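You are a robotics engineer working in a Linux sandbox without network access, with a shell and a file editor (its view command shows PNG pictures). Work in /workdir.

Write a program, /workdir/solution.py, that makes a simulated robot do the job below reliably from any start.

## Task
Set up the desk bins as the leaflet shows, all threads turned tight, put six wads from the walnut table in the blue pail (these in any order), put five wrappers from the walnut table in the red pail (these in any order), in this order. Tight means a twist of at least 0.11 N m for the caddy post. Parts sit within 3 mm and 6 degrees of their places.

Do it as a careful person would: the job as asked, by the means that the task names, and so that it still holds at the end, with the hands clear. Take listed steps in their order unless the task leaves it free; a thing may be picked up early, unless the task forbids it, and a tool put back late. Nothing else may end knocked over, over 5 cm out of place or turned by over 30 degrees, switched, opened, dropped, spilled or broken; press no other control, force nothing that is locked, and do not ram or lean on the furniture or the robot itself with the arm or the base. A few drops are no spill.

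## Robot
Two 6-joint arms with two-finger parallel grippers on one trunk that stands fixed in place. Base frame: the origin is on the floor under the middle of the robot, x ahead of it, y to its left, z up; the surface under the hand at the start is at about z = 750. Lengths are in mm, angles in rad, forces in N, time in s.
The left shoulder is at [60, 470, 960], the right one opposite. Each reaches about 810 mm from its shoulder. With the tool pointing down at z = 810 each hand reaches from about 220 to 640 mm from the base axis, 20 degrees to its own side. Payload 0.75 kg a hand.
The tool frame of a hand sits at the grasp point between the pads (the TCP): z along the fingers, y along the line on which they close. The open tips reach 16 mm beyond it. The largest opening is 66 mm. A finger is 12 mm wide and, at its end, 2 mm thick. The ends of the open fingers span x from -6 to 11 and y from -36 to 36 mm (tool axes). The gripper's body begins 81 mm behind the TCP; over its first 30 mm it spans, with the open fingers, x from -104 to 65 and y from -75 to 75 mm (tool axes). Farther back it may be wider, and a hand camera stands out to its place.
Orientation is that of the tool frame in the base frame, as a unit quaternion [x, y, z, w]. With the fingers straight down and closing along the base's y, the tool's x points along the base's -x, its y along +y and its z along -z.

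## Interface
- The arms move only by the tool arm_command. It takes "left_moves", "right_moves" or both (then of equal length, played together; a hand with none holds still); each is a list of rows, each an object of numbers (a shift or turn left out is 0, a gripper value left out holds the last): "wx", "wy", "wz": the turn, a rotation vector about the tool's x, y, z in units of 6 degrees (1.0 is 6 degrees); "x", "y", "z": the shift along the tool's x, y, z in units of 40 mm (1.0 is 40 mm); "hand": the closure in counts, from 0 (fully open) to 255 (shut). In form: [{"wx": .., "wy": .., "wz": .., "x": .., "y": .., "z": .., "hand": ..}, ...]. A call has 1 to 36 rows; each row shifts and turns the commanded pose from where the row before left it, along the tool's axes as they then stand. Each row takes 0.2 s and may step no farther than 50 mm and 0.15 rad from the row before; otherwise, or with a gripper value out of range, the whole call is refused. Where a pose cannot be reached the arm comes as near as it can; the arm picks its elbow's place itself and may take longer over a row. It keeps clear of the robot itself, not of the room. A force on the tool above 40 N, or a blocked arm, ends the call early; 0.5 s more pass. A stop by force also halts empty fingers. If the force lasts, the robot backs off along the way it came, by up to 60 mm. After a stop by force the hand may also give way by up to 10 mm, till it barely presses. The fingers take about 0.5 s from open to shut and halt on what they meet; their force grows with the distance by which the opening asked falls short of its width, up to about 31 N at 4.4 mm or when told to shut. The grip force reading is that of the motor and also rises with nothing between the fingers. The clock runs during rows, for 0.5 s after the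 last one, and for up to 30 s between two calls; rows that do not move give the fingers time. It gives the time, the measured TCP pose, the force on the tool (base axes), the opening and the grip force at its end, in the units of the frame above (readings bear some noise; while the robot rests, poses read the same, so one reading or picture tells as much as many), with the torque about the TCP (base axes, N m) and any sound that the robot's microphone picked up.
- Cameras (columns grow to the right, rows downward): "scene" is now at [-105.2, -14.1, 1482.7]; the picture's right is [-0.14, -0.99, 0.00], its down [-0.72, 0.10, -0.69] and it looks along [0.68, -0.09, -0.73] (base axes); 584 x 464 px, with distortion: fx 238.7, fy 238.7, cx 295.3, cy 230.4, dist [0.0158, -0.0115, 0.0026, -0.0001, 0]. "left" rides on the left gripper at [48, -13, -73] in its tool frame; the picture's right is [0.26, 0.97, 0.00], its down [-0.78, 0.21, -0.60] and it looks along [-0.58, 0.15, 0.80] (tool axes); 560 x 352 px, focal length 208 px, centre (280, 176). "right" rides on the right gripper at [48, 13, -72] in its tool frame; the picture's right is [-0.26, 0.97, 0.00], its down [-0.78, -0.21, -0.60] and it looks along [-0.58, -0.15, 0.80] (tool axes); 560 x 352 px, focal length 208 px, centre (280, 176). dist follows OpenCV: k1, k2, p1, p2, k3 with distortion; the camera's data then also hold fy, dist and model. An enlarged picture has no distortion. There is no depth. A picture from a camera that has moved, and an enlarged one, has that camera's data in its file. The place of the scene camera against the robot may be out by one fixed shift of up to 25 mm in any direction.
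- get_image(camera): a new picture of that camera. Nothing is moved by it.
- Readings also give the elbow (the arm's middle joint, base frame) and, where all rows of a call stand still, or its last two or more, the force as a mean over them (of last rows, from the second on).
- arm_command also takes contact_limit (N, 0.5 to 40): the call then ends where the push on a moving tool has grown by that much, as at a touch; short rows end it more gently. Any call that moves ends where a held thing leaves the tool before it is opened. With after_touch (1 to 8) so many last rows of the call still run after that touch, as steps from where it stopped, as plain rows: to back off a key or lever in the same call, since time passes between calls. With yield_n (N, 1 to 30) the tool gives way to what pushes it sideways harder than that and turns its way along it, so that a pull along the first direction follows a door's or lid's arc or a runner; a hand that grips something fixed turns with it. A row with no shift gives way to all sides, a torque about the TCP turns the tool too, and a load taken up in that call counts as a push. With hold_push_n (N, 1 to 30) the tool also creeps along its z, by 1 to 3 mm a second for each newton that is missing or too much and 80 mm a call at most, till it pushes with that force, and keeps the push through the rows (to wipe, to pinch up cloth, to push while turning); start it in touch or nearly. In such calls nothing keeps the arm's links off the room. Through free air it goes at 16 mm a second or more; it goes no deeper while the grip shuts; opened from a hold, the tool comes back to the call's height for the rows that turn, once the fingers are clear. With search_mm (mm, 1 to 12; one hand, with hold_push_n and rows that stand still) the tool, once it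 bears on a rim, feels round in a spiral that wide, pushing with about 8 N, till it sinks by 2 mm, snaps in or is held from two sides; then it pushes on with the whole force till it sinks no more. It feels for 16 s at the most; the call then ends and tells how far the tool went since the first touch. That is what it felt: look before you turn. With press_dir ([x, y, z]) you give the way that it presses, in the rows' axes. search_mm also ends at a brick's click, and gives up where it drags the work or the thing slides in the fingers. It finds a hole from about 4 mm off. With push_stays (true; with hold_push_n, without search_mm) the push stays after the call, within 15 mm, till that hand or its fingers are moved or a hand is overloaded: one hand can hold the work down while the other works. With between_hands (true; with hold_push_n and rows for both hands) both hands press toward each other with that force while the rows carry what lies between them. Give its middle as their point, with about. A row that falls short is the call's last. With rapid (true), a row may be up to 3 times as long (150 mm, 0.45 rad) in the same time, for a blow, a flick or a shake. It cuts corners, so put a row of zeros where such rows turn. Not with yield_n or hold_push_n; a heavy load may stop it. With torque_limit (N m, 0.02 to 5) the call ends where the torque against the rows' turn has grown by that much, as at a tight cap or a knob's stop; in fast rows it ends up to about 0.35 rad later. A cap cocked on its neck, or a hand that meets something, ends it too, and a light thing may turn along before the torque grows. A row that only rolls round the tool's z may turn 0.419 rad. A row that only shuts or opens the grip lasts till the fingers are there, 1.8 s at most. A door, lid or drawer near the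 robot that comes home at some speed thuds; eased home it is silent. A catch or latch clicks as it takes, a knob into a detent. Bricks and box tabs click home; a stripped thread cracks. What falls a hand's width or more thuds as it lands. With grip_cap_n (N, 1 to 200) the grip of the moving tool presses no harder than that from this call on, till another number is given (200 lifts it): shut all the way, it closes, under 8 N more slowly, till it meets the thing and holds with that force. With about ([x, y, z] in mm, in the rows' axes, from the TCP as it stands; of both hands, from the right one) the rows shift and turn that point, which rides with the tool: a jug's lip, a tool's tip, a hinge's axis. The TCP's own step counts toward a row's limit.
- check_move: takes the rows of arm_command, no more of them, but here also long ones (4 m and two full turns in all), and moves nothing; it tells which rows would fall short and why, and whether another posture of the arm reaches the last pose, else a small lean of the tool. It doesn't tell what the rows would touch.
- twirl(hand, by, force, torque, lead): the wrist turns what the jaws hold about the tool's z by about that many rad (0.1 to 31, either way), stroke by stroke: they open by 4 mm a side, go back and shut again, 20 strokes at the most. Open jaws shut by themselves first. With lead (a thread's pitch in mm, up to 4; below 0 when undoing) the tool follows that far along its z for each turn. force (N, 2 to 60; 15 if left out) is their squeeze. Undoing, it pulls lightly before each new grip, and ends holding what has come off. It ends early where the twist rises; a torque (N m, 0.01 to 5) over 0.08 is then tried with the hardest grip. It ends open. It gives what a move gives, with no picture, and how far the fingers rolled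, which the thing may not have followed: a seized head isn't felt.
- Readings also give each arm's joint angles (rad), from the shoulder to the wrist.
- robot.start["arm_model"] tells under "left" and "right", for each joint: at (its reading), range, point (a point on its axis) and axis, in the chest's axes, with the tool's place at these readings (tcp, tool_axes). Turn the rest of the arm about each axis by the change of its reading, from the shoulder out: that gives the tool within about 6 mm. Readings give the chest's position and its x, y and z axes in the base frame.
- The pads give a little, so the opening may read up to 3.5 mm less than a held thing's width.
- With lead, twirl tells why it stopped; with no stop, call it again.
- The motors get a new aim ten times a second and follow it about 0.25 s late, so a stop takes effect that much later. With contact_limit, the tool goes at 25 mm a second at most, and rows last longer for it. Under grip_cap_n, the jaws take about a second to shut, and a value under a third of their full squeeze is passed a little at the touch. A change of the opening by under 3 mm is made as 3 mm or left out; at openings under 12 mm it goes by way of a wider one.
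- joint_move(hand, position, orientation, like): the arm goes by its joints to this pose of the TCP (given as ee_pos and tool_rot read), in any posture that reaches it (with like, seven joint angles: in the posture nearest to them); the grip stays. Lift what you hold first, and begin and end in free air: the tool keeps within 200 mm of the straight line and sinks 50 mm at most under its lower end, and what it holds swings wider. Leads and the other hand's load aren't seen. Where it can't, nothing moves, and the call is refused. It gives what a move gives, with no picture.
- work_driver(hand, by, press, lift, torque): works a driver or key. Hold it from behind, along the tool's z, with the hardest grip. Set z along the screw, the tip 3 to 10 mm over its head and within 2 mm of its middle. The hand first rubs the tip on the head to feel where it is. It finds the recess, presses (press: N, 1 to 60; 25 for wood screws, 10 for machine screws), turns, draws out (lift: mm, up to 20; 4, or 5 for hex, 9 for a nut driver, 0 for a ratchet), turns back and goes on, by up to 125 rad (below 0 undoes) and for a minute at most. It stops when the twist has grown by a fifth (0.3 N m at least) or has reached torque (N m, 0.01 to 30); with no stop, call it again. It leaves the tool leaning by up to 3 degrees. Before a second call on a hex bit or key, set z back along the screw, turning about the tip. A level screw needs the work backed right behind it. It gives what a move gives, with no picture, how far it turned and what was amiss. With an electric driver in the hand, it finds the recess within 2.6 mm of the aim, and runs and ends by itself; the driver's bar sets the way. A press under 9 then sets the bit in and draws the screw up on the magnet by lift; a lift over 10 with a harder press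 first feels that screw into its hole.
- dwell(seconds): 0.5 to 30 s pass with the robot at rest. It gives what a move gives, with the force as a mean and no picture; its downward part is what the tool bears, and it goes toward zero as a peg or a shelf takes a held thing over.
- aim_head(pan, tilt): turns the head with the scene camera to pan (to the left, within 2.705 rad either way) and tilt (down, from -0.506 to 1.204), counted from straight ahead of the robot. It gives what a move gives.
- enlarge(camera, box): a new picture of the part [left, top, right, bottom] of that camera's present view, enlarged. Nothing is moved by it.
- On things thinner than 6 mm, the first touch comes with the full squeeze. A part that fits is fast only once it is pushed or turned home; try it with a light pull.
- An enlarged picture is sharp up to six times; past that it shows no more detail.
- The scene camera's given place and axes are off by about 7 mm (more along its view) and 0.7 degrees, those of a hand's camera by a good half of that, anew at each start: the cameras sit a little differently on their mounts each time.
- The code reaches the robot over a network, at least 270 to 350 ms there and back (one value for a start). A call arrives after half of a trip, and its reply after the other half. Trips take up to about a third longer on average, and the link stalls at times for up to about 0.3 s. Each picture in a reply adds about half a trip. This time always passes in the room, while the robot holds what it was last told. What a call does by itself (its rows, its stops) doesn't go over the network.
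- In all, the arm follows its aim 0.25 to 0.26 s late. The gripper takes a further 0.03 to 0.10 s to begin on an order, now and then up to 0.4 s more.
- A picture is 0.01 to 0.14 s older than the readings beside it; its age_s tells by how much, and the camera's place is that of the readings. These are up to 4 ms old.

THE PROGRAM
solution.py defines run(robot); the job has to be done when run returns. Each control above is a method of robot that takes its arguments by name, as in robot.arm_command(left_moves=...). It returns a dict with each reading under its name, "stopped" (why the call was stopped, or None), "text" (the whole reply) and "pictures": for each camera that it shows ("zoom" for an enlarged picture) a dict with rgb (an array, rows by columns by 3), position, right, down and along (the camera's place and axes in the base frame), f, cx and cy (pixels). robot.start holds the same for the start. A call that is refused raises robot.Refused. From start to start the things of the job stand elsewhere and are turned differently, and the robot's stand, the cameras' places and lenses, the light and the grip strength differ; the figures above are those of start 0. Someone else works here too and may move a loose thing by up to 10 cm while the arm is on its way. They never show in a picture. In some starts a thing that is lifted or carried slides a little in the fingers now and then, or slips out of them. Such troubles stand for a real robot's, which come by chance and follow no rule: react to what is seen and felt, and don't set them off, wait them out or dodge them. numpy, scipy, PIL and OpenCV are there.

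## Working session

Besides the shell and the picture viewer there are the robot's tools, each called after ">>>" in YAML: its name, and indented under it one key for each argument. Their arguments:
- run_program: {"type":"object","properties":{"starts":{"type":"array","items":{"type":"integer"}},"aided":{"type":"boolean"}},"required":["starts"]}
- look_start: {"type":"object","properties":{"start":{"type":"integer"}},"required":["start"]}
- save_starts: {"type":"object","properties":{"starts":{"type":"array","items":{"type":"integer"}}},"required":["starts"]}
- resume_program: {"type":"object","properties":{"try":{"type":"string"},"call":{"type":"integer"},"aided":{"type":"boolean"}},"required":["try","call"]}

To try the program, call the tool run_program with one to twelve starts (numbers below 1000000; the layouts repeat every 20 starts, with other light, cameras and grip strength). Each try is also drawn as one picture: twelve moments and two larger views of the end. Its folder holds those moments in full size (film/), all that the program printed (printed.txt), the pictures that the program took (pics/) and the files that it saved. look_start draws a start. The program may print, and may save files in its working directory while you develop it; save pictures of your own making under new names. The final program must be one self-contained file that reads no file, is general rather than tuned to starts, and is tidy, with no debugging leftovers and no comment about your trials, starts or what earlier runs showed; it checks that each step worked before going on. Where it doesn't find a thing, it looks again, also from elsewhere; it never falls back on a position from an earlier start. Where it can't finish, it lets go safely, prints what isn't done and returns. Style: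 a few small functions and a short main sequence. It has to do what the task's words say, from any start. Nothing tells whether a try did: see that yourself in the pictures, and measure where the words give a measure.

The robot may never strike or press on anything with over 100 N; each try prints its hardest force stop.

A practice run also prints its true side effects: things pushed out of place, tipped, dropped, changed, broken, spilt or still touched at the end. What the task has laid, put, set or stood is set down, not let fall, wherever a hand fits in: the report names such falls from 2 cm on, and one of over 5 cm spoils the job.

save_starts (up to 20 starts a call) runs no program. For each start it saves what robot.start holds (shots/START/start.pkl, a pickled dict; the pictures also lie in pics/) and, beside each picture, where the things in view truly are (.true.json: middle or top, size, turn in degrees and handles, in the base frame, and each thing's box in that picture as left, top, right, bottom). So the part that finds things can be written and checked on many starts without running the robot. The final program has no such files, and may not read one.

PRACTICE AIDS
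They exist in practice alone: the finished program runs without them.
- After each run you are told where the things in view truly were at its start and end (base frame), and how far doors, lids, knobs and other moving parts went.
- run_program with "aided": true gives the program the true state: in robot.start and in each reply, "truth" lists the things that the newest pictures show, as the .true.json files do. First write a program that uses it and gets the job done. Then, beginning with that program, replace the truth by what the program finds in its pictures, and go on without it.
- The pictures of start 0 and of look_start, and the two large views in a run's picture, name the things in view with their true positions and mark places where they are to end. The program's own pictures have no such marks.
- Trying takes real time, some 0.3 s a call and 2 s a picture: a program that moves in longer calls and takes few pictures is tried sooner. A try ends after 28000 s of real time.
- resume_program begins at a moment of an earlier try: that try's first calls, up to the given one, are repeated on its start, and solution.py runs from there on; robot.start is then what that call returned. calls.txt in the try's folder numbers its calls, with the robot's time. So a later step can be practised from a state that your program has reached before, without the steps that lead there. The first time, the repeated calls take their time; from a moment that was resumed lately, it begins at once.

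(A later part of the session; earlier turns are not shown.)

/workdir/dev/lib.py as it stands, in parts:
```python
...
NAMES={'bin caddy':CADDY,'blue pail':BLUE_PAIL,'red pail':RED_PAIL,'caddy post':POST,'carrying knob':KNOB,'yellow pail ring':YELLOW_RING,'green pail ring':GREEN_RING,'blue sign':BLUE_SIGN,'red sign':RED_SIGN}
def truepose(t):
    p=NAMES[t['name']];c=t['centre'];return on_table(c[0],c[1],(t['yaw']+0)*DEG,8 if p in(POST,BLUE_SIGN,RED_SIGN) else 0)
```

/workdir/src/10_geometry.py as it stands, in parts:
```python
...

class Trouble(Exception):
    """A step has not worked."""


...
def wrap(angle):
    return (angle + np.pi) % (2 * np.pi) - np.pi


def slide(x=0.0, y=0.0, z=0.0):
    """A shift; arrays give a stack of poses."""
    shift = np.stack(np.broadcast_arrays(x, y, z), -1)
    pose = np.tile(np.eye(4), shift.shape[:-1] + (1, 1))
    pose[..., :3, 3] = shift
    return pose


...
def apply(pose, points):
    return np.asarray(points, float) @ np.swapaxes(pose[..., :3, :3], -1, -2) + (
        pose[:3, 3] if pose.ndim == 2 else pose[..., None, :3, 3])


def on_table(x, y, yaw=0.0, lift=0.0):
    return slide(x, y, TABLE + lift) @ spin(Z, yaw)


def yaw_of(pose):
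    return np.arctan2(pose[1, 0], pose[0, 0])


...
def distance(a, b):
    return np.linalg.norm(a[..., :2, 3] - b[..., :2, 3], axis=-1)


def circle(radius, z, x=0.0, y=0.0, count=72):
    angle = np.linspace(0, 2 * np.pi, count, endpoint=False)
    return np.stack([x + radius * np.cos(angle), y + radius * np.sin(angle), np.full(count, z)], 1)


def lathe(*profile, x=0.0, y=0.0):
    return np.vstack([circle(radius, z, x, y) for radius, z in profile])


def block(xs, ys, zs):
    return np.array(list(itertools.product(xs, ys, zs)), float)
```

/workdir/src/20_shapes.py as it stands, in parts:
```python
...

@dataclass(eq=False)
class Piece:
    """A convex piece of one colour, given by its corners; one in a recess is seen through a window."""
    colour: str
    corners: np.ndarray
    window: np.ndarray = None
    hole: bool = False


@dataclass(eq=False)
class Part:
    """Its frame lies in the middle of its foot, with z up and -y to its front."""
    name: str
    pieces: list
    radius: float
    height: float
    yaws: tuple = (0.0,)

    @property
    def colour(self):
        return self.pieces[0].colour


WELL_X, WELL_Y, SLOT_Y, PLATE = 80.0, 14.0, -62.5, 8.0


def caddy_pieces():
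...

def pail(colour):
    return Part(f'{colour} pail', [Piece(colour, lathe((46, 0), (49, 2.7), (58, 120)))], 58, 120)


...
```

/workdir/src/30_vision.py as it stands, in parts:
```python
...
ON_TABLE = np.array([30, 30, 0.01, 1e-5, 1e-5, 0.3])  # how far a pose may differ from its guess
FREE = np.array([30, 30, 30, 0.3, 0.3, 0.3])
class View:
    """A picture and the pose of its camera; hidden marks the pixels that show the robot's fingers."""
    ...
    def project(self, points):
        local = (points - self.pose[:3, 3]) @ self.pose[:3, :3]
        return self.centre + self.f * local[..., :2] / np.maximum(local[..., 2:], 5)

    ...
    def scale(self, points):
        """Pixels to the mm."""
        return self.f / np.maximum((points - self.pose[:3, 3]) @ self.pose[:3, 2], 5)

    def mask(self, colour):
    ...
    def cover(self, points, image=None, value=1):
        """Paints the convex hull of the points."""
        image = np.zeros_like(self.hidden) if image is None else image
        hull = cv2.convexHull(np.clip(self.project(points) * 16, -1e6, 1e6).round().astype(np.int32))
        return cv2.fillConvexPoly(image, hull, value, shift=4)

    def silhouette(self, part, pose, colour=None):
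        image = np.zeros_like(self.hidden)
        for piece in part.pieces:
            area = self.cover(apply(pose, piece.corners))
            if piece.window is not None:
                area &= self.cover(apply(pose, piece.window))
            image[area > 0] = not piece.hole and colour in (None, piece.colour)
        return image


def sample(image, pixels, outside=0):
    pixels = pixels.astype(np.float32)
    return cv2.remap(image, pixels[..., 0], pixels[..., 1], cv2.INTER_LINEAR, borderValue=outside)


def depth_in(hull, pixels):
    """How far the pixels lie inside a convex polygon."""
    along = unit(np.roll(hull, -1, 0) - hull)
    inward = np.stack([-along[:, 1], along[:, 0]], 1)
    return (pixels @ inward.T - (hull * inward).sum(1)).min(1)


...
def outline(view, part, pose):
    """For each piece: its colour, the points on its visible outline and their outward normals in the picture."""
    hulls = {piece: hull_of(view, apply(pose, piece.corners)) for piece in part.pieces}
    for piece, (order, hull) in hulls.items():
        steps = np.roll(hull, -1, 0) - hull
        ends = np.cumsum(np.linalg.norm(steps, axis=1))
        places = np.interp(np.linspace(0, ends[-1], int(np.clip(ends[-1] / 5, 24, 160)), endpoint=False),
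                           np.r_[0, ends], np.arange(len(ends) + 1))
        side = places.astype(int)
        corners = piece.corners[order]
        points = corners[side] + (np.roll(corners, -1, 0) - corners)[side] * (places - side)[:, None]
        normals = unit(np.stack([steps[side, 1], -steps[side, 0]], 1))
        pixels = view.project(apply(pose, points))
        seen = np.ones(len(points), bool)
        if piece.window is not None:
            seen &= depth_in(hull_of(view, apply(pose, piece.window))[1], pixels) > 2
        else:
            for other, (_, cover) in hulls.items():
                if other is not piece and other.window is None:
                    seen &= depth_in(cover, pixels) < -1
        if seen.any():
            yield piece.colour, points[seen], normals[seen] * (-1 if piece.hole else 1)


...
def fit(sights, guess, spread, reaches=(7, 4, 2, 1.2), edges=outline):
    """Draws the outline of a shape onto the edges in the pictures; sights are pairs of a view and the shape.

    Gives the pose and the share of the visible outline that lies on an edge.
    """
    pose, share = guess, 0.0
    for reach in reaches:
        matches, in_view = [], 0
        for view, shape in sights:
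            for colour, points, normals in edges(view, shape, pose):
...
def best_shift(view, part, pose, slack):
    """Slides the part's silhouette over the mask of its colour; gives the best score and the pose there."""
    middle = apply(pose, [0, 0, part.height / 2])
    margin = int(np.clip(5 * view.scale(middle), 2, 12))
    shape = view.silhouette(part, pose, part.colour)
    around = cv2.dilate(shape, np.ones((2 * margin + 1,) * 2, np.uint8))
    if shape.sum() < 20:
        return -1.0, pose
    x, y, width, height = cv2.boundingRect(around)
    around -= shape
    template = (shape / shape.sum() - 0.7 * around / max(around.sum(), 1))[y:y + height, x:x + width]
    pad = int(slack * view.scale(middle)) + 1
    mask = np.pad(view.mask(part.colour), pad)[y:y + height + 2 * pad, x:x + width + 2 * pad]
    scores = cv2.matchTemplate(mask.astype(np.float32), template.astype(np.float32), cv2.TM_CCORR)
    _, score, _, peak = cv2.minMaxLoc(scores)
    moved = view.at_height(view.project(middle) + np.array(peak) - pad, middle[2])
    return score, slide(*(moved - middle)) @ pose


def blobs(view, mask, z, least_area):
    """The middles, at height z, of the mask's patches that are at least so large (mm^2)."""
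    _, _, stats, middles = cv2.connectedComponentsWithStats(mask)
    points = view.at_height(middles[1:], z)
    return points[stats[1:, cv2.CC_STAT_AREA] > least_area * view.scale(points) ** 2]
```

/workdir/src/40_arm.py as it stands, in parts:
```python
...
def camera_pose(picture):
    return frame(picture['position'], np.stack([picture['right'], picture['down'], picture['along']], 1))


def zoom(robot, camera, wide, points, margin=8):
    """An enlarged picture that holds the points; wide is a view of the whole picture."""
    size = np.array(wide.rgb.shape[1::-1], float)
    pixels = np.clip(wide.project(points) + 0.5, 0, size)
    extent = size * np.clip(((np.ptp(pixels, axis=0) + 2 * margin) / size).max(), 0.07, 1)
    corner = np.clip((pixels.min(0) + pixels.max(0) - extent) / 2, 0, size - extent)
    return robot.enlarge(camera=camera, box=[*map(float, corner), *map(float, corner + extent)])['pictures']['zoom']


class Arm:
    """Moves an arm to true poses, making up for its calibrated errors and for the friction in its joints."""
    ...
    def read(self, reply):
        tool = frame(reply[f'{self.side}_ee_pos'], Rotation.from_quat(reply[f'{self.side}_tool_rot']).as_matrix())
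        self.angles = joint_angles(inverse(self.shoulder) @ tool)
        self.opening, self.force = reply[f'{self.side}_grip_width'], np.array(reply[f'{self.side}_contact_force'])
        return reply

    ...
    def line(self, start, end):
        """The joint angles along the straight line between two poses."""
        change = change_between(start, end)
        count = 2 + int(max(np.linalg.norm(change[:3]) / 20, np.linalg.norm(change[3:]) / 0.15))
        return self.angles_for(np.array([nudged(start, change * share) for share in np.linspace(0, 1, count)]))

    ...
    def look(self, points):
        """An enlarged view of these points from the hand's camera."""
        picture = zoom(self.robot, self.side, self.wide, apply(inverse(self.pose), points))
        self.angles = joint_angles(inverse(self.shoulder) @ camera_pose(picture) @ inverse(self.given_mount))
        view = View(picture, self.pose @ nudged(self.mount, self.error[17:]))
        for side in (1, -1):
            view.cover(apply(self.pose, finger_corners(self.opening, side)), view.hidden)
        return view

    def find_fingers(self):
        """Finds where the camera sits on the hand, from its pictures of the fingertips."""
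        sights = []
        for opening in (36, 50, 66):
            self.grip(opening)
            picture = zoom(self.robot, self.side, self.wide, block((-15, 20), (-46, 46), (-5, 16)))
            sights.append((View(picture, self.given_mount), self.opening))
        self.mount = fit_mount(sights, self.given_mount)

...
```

View /tmp/m.png

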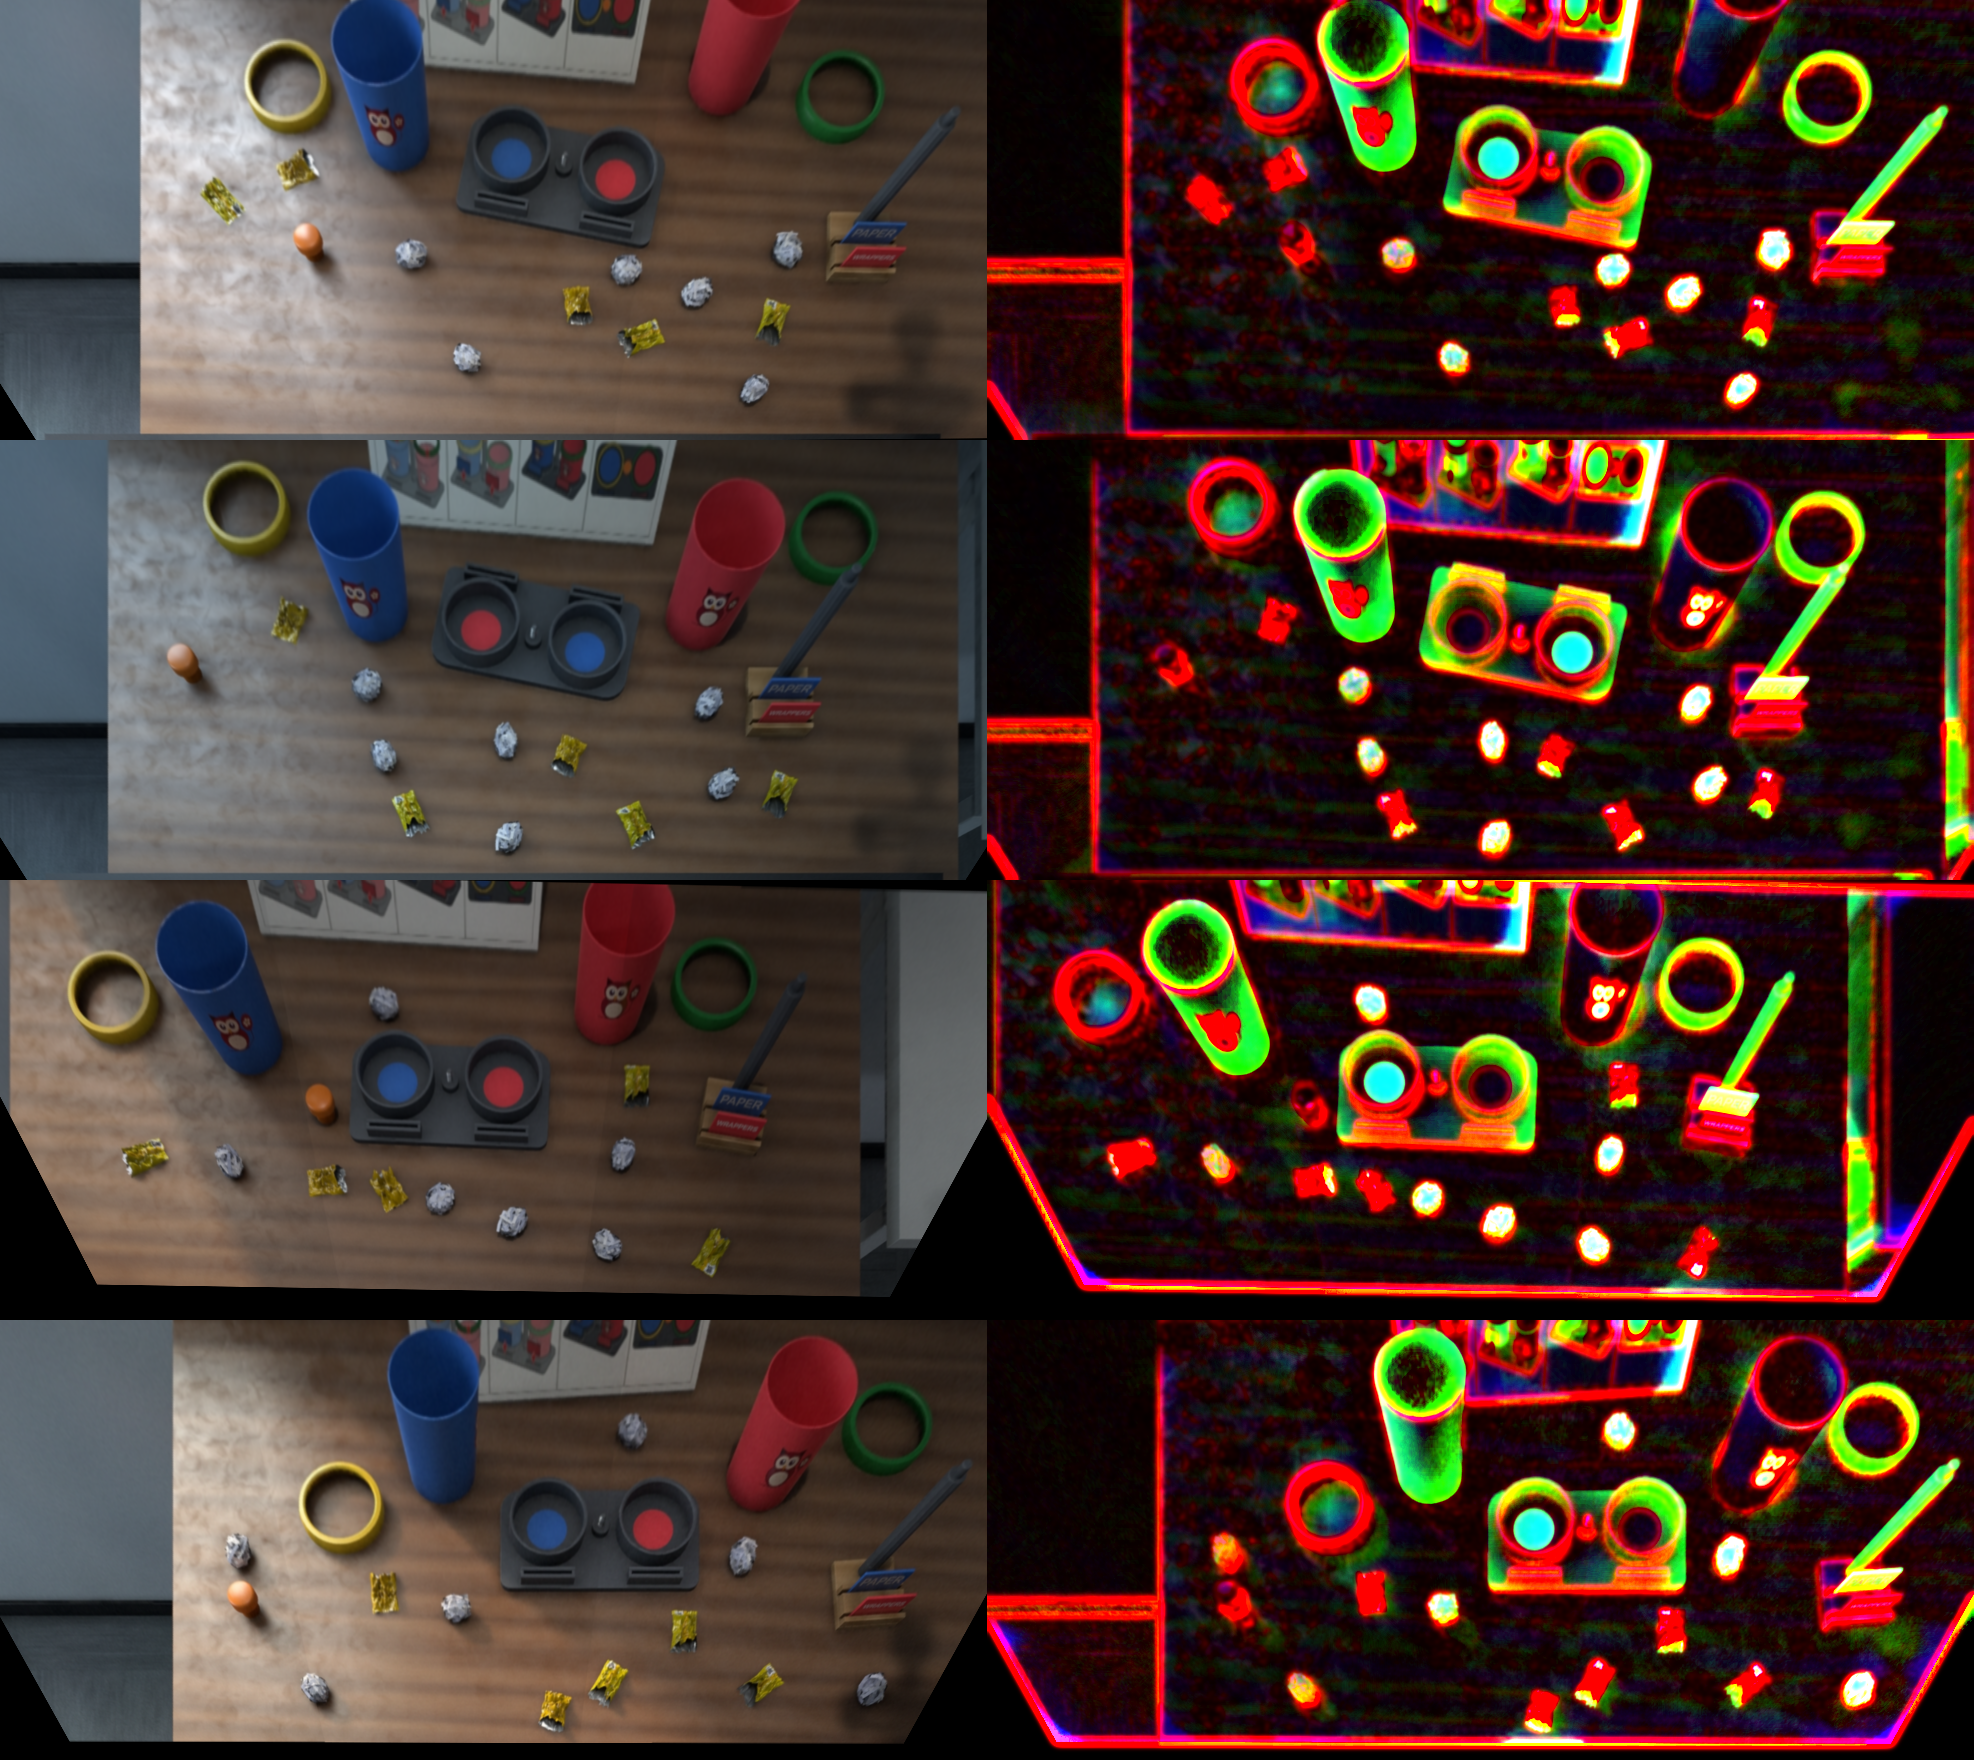

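```bash
cd /workdir; python3 - <<'E'
s=open('src/20_shapes.py').read()
a=s.index("@dataclass(eq=False)\nclass Part");b=s.index("WELL_X, WELL_Y")
s=s[:a]+'''@dataclass(eq=False)
class Part:
    """Its frame lies in the middle of its foot, with z up and -y to its front.

    Tubes (x, y, middle radius, half thickness, bottom, top) are the room that a hand has to leave it.
    The lowest mm of it, up to sunk, may be hidden by what it stands in.
    """
    name: str
    pieces: list
    tubes: list
    radius: float
    height: float
    sunk: float = 0.0
    yaws: tuple = (0.0,)

    @property
    def colour(self):
        return self.pieces[0].colour

    @property
    def corners(self):
        return np.vstack([piece.corners for piece in self.pieces])


'''+s[b:s.index("def pail(")]+'''def caddy_tubes():
    tubes = [(x, y, 0, 42, 0, PLATE) for x in (-112, -56, 0, 56, 112) for y in (-36, 36)] + [(0, WELL_Y, 0, 5, 0, 30)]
    for x in (-WELL_X, WELL_X):
        tubes += [(x, WELL_Y, 54.5, 2.5, 0, 30)] + [(x + along, SLOT_Y, 0, 8, 0, 22) for along in (-33, -16, 0, 16, 33)]
    return tubes


def pail(colour):
    tubes = [(0, 0, 50.5, 2, 0, 45), (0, 0, 53.5, 2, 45, 85), (0, 0, 56.2, 1.8, 85, 120)]
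    return Part(f'{colour} pail', [Piece(colour, lathe((46, 0), (49, 2.7), (58, 120)))], tubes, 58, 120)


def ring(colour):
    pieces = [Piece(colour, lathe((62.8, 0), (62.8, 10.3), (61, 15.5))),
              Piece(colour, circle(52.4, 15), window=circle(58, 0), hole=True)]
    return Part(f'{colour} ring', pieces, [(0, 0, 57.7, 5.3, 0, 16)], 63, 16)


def sign(colour):
    return Part(f'{colour} sign', [Piece(colour, block((-34.8, 34.8), (-2, 2), (0, 41.8)))],
                [(x, 0, 0, 4, 0, 42) for x in np.linspace(-31, 31, 7)], 35, 42, 22, tuple(np.arange(-180, 0, 10) * DEG))


def scrap(name):
    """A piece of litter; its x is its long way."""
    length, width, height = (45, 36, 26) if name == 'wad' else (66, 40, 20)
    tubes = [(x * (length - width) / 2, 0, 0, width / 2, 0, height) for x in (-1, 1)]
    corners = block((-length / 2, length / 2), (-width / 2, width / 2), (0, height))
    return Part(name, [Piece('any', corners)], tubes, length / 2 + 3, height)


CADDY = Part('caddy', caddy_pieces(), caddy_tubes(), 165, 30)
POST = Part('post', [Piece('grey', lathe((11.2, 0), (11.2, 139))), Piece('grey', lathe((6, 139), (6, 151)))],
            [(0, 0, 0, 11.5, 0, 152)], 12, 152, 50)
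KNOB = Part('knob', [Piece('orange', lathe((20, 18), (20, 27), (19, 29.3), (14, 32), (4, 34))),
                     Piece('orange', lathe((14, 0), (14, 18)))], [(0, 0, 0, 14, 0, 18), (0, 0, 0, 20, 18, 34)], 20, 34)
BLUE_PAIL, RED_PAIL = pail('blue'), pail('red')
YELLOW_RING, GREEN_RING = ring('yellow'), ring('green')
BLUE_SIGN, RED_SIGN = sign('blue'), sign('red')
RACK = Part('rack', [Piece('any', block((-52, 52), (-52, 58), (0, 20)))],
            [(x, y, 0, 30, 0, 20) for x in (-24, 24) for y in (-24, 28)], 75, 20)
RACK_FLOOR = 8.0


'''
s=s.replace("class Trouble","class Trouble")
open('src/20_shapes.py','w').write(s)
s=open('src/30_vision.py').read()
s=s.replace("seen = np.ones(len(points), bool)","seen = points[:, 2] >= part.sunk")
s=s.replace('''    def silhouette(self, part, pose, colour=None):
        image = np.zeros_like(self.hidden)
        for piece in part.pieces:
            area = self.cover(apply(pose, piece.corners))
''','''    def silhouette(self, part, pose, colour=None, above=0):
        image = np.zeros_like(self.hidden)
        for piece in part.pieces:
            area = self.cover(apply(pose, np.maximum(piece.corners, [-np.inf, -np.inf, above])))
''')
s=s.replace('''    shape = view.silhouette(part, pose, part.colour)
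    around = cv2.dilate(shape, np.ones((2 * margin + 1,) * 2, np.uint8))
''','''    shape, whole = view.silhouette(part, pose, part.colour, part.sunk), view.silhouette(part, pose, part.colour)
    around = cv2.dilate(shape, np.ones((2 * margin + 1,) * 2, np.uint8))
''').replace("    around -= shape\n","    around &= 1 - whole\n")
s=s.rstrip()+'''


def search(view, part, guesses, slack):
    """The best match of a part near any of the guessed poses, and its score."""
    score, pose = max((best_shift(view, part, guess, slack) for guess in guesses), key=lambda found: found[0], default=(-1, None))
    return (score, pose) if pose is None else best_shift(view, part, pose, 15)


def stitch(tiles):
    """One picture from enlarged pictures that share a camera."""
    f = tiles[0]['f']
    corners = np.array([(np.array(corner) - [tile['cx'], tile['cy']]) * f / tile['f']
                        for tile in tiles for corner in ((0, 0), tile['rgb'].shape[1::-1])])
    cx, cy = -corners.min(0)
    rgb = np.zeros((*np.ptp(corners, axis=0).astype(int)[::-1], 3), np.uint8)
    for tile in tiles:
        k = f / tile['f']
        warp = np.array([[k, 0, cx - 0.5 - k * (tile['cx'] - 0.5)], [0, k, cy - 0.5 - k * (tile['cy'] - 0.5)]])
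        cv2.warpAffine(tile['rgb'], warp, rgb.shape[1::-1], rgb, borderMode=cv2.BORDER_TRANSPARENT)
    return dict(tiles[0], rgb=rgb, cx=cx, cy=cy)


def disc(diameter):
    return cv2.getStructuringElement(cv2.MORPH_ELLIPSE, (int(diameter) | 1,) * 2)


class TableMap:
    """A view redrawn as from straight above, at the height of the litter, without the parts that are known."""
    CELL = 1.5

    def __init__(self, view, xs, ys, known):
        self.eye = view.pose[:3, 3]
        grid = np.meshgrid(np.arange(*xs, self.CELL), np.arange(*ys, self.CELL), [TABLE + 12], indexing='ij')
        self.points = np.stack(grid, -1)[:, :, 0]
        pixels = view.project(self.points)
        blur = 0.6 * view.scale(self.points.mean((0, 1)))
        rgb = sample(cv2.GaussianBlur(view.rgb, (0, 0), blur) if blur > 0.8 else view.rgb, pixels)
        covered = view.hidden.copy()
        for part, pose in known.items():
            covered |= view.silhouette(part, pose)
        self.open = 1 - cv2.dilate(sample(covered, pixels, 1), disc(7))
        light = np.log(rgb + 8).mean(2)
        self.rough = (cv2.GaussianBlur(abs(light - cv2.GaussianBlur(light, (0, 0), 2.5)), (0, 0), 2) > 0.04) & self.open
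        self.yellow = sample(view.mask('yellow'), pixels)
        self.pale = rgb[..., 0] - rgb[..., 2] < 0.17 * rgb[..., 0]
        self.bare = self.open & ~self.pale & (1 - self.rough)

    def leaflet(self):
        """The outline of the largest patterned thing at the back of the table."""
        behind = (self.points[..., 0] > 640) & (abs(self.points[..., 1]) < 470)
        _, labels, stats, _ = cv2.connectedComponentsWithStats(self.rough & behind)
        cells = labels == 1 + np.argmax(np.r_[stats[1:, cv2.CC_STAT_AREA], 0])
        return cv2.convexHull(self.points[cells][:, :2].astype(np.float32))[:, 0] if cells.sum() > 2500 else None

    def litter(self):
        """The kind and pose of each crumpled thing."""
        solid = cv2.morphologyEx(self.rough | self.yellow & self.open, cv2.MORPH_CLOSE, disc(5))
        solid = cv2.morphologyEx(solid, cv2.MORPH_OPEN, disc(13))
        count, labels = cv2.connectedComponents(solid)
        for label in range(1, count):
            for cells in self.split(np.argwhere(labels == label)):
                points, yellow, pale = (layer[tuple(cells.T)] for layer in (self.points, self.yellow, self.pale))
                middle = points.mean(0)
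                smear = 5 * (middle - self.eye)[:2] / (middle - self.eye)[2]
                sizes, axes = np.linalg.eigh(np.cov(points[:, :2].T) - np.outer(smear, smear))
                if len(cells) * self.CELL ** 2 > 600 and sizes[1] < 28 ** 2 and max(2.5 * yellow.mean(), pale.mean()) > 0.55:
                    yield 'wrapper' if yellow.mean() > 0.22 else 'wad', on_table(*middle[:2], np.arctan2(axes[1, 1], axes[0, 1]))

    def split(self, cells):
        """Parts a patch that is as large as two or three things."""
        count = int(len(cells) * self.CELL ** 2 / 2400 + 0.4)
        if not 2 <= count <= 4:
            return [cells]
        labels = cv2.kmeans(cells.astype(np.float32), count, None, (cv2.TERM_CRITERIA_MAX_ITER, 20, 0), 3, cv2.KMEANS_PP_CENTERS)[1]
        return [cells[labels[:, 0] == k] for k in range(count)]

    def bare_spots(self, radius):
        """Places with nothing but table for that far round."""
        room = cv2.distanceTransform(np.pad(self.bare.astype(np.uint8), 1), cv2.DIST_L2, 5)[1:-1, 1:-1] * self.CELL
        return self.points[::14, ::14][room[::14, ::14] > radius][:, :2]


'''
open('src/30_vision.py','w').write(s)
s=open('src/40_arm.py').read()
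s=s.replace('''def zoom(robot, camera, wide, points, margin=8):
    """An enlarged picture that holds the points; wide is a view of the whole picture."""
    size = np.array(wide.rgb.shape[1::-1], float)
    pixels = np.clip(wide.project(points) + 0.5, 0, size)
    extent = size * np.clip(((np.ptp(pixels, axis=0) + 2 * margin) / size).max(), 0.07, 1)
''','''def zoom(robot, camera, wide, pixels, margin=8):
    """An enlarged picture that holds these pixels of the camera's wide view."""
    size = np.array(wide.rgb.shape[1::-1], float)
    pixels = np.clip(pixels + 0.5, 0, size)
    extent = size * np.clip(((np.ptp(pixels, axis=0) + 2 * margin) / size).max(), 0.07, 1)
''').replace("self.wide, apply(inverse(self.pose), points))","self.wide, self.wide.project(apply(inverse(self.pose), points)))").replace("self.wide, block((-15, 20), (-46, 46), (-5, 16)))","self.wide, self.wide.project(block((-15, 20), (-46, 46), (-5, 16))))")
open('src/40_arm.py','w').write(s)
E
cat > src/50_bench.py <<'E'
# ---------------------------------------------------------------- what is where on the table

LOOSE = (BLUE_PAIL, RED_PAIL, YELLOW_RING, GREEN_RING, KNOB, RED_SIGN, BLUE_SIGN, POST)
TABLE_X, TABLE_Y = (205, 880), (-760, 760)


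class Bench:
    """The robot, and the poses of all things as they were last seen."""

    def __init__(self, robot):
        self.robot = robot
        self.left, self.right = self.arms = Arm(robot, 'left'), Arm(robot, 'right')
        self.poses, self.mounted = {}, set()
        self.wide = self.map = self.leaflet = None

    def aim_head(self):
        self.robot.aim_head(pan=0, tilt=0.85)
        picture = self.robot.get_image(camera='scene')['pictures']['scene']
        self.wide = View(picture, camera_pose(picture))

    def look(self, points, margin=4):
        """An enlarged view of these points from the scene camera."""
        return View(zoom(self.robot, 'scene', self.wide, self.wide.project(points), margin), self.wide.pose)

    def overview(self):
        pixels = self.wide.project(block(TABLE_X, TABLE_Y, (TABLE, TABLE + 20)))
        (left, top), (right, bottom) = np.clip([pixels.min(0), pixels.max(0)], 0, self.wide.rgb.shape[1::-1])
        cuts = np.linspace(left, right, 4)
        tiles = [zoom(self.robot, 'scene', self.wide, np.array([[a, top - 6], [b, bottom]]), 3) for a, b in zip(cuts, cuts[1:])]
        return View(stitch(tiles), self.wide.pose)

    def find_caddy(self):
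        """Finds the caddy by its two discs and sets the scene camera's pose so that it lies flat on the table."""
        view = self.overview()
        pairs = itertools.product(*(blobs(view, view.mask(colour), TABLE + PLATE, 900) for colour in ('blue', 'red')))
        guesses = [on_table(*(blue + red)[:2] / 2, np.arctan2(*(red - blue)[1::-1])) @ slide(y=-WELL_Y)
                   for blue, red in pairs if abs(np.linalg.norm(red - blue) - 2 * WELL_X) < 25]
        score, pose = search(view, CADDY, guesses, 20)
        if score > 0.4:
            pose, share = fit([(self.look(apply(pose, CADDY.corners)), CADDY)], pose, FREE, (10, 7, 4, 2, 1.2, 1.2))
        if score <= 0.4 or share < 0.5:
            raise Trouble('the caddy is not to be seen')
        self.poses[CADDY] = on_table(*pose[:2, 3], yaw_of(pose))
        self.wide.pose = self.poses[CADDY] @ inverse(pose) @ self.wide.pose

    def measure(self, part, guess, slack=25, spread=ON_TABLE):
        """The pose of a part near the guess, from an enlarged picture, or None."""
        view = self.look(apply(guess, part.corners), 4 + slack / 5)
        pose, share = fit([(view, part)], search(view, part, [guess], slack)[1], spread)
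        return pose if share > 0.45 else None

    def find(self, part, view):
        """Seeks a loose part on the whole table; the colour of parts that were found before is passed over."""
        lift = RACK_FLOOR if part.sunk else 0
        seeds = blobs(view, view.mask(part.colour), TABLE + lift + (part.height + part.sunk) / 2, 250)
        if part is POST and BLUE_SIGN in self.poses:
            seeds = np.vstack([seeds, apply(self.poses[BLUE_SIGN], [0, 35, 0])])
        seeds = [seed for seed in seeds if TABLE_X[0] < seed[0] < TABLE_X[1] and TABLE_Y[0] < seed[1] < TABLE_Y[1]]
        score, pose = search(view, part, [on_table(*seed[:2], yaw, lift) for seed in seeds for yaw in part.yaws], part.radius + 20)
        if score < 0.3:
            return None
        pose, share = fit([(view, part)], pose, ON_TABLE)
        return pose if share > 0.45 else None

    def survey(self):
        """Looks at the whole table and finds the loose parts and the litter anew."""
        view = self.overview()
        self.poses = {part: pose for part, pose in self.poses.items() if part in self.mounted or part in (CADDY, RACK)}
        for part in (*self.poses, *(part for part in LOOSE if part not in self.mounted)):
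            pose = self.poses[part] if part in self.poses else self.find(part, view)
            if pose is not None:
                self.poses[part] = pose
                if part is not RACK:
                    area = cv2.dilate(view.silhouette(part, pose, above=part.sunk), disc(5))
                    for colour in {piece.colour for piece in part.pieces}:
                        view.mask(colour)[area > 0] = 0
        if RACK not in self.poses and RED_SIGN in self.poses:
            self.poses[RACK] = self.poses[RED_SIGN] @ slide(0, 35, -RACK_FLOOR)
        self.map = TableMap(view, TABLE_X, TABLE_Y, self.poses)
        if self.leaflet is None:
            self.leaflet = self.map.leaflet()
        for name, pose in self.map.litter():
            if self.leaflet is None or depth_in(self.leaflet, pose[None, :2, 3])[0] < -8:
                self.poses[scrap(name)] = pose

    def litter(self, *names):
        return [part for part in self.poses if part.name in names]


E
cat > dev/t6.py <<'E'
exec(open('/workdir/dev/lib.py').read())
cams=pickle.load(open('dev/cams009.pkl','rb'));ims=[]
for s in range(20,32):
    D=pickle.load(open(f'runs/009_start{s}/log.pkl','rb'));L=D['log']
    TT=L[0]['truth'];T={NAMES[t['name']]:truepose(t) for t in (TT+D['start']['truth'])[::-1] if t['name'] in NAMES and 'centre' in t}
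    b=Bench(type('R',(),dict(start=D['start'])));v=View(stitch([e['pic'] for e in L if e['tag']=='tile']),cams[s]);b.overview=lambda:v;b.poses[CADDY]=T[CADDY]
    t0=time.time();b.survey();dt=time.time()-t0
    o=[f"{p.name[:1]}{p.name.split()[-1][:2]}:"+('--' if p not in b.poses else f"{distance(b.poses[p],T[p]):.0f}"+(f"/{wrap(yaw_of(b.poses[p])-yaw_of(T[p]))/DEG:.0f}" if 'sign' in p.name else '')) for p in LOOSE]
    W=[min(distance(b.poses[w],slide(*t['centre'])) for w in b.litter('wad')) for t in TT if t['name']=='wad' and 'centre' in t]
    print(s,f'{dt:.1f}s',*o,len(b.litter('wad')),len(b.litter('wrapper')),np.round(W))
    m=b.map;im=sample(v.rgb,v.project(m.points))[:,:,::-1].clip(0,255).astype(np.uint8).copy();im[m.open==0]//=3
    px=lambda p:(int((p[1]-TABLE_Y[0])/1.5),int((p[0]-TABLE_X[0])/1.5))
    for sp in m.bare_spots(60): cv2.circle(im,px(sp),2,(0,255,0),-1)
    for w in b.litter('wad','wrapper'):
        P=b.poses[w];cv2.line(im,px(apply(P,[-30,0,0])),px(apply(P,[30,0,0])),(255,0,0) if w.name=='wad' else (0,0,255),3)
    if b.leaflet is not None: cv2.polylines(im,[np.array([px(p) for p in b.leaflet])],True,(255,0,255),3)
    ims.append(cv2.resize(im[::-1,::-1],None,fx=.62,fy=.62,interpolation=cv2.INTER_AREA))
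grid(ims,3)
E
python3 dev/t6.py
```

```text
20 0.9s bpa:1 rpa:1 yri:0 gri:0 kkn:0 rsi:0/0 bsi:1/2 ppo:1 11 5 [3. 2. 3. 2. 3. 2.]
21 0.9s bpa:1 rpa:1 yri:0 gri:0 kkn:0 rsi:1/1 bsi:-- ppo:0 11 5 [2. 1. 3. 6. 1. 3.]
22 0.8s bpa:1 rpa:1 yri:0 gri:0 kkn:0 rsi:0/0 bsi:-- ppo:0 10 5 [9. 4. 1. 7. 2. 1.]
23 0.8s bpa:0 rpa:1 yri:0 gri:0 kkn:0 rsi:0/0 bsi:0/0 ppo:0 5 5 [140. 271. 452.   6.   5. 257.]
24 1.0s bpa:0 rpa:1 yri:0 gri:0 kkn:0 rsi:0/0 bsi:0/0 ppo:0 14 5 [4. 3. 3. 3. 3. 1.]
25 0.9s bpa:1 rpa:0 yri:0 gri:0 kkn:0 rsi:0/-0 bsi:-- ppo:0 8 5 [  6.   1. 107.   2.   3.   4.]
26 0.7s bpa:0 rpa:1 yri:0 gri:0 kkn:0 rsi:1/0 bsi:1/0 ppo:1 7 5 [  4.   3. 102.   4. 317. 139.]
27 0.9s bpa:1 rpa:1 yri:0 gri:0 kkn:0 rsi:1/0 bsi:-- ppo:0 10 5 [1. 2. 2. 5. 3. 3.]
28 0.6s bpa:0 rpa:1 yri:0 gri:0 kkn:1 rsi:0/0 bsi:1/0 ppo:1 8 5 [4. 3. 4. 9. 2. 3.]
29 0.9s bpa:1 rpa:1 yri:0 gri:0 kkn:1 rsi:0/0 bsi:-- ppo:1 10 5 [2. 3. 1. 3. 2. 1.]
30 1.0s bpa:1 rpa:1 yri:0 gri:1 kkn:0 rsi:1/0 bsi:-- ppo:1 9 5 [ 1.  2. 89.  1.  3.  5.]
31 0.9s bpa:1 rpa:0 yri:1 gri:0 kkn:0 rsi:1/-0 bsi:1/0 ppo:1 11 5 [2. 3. 3. 3. 3. 2.]
```

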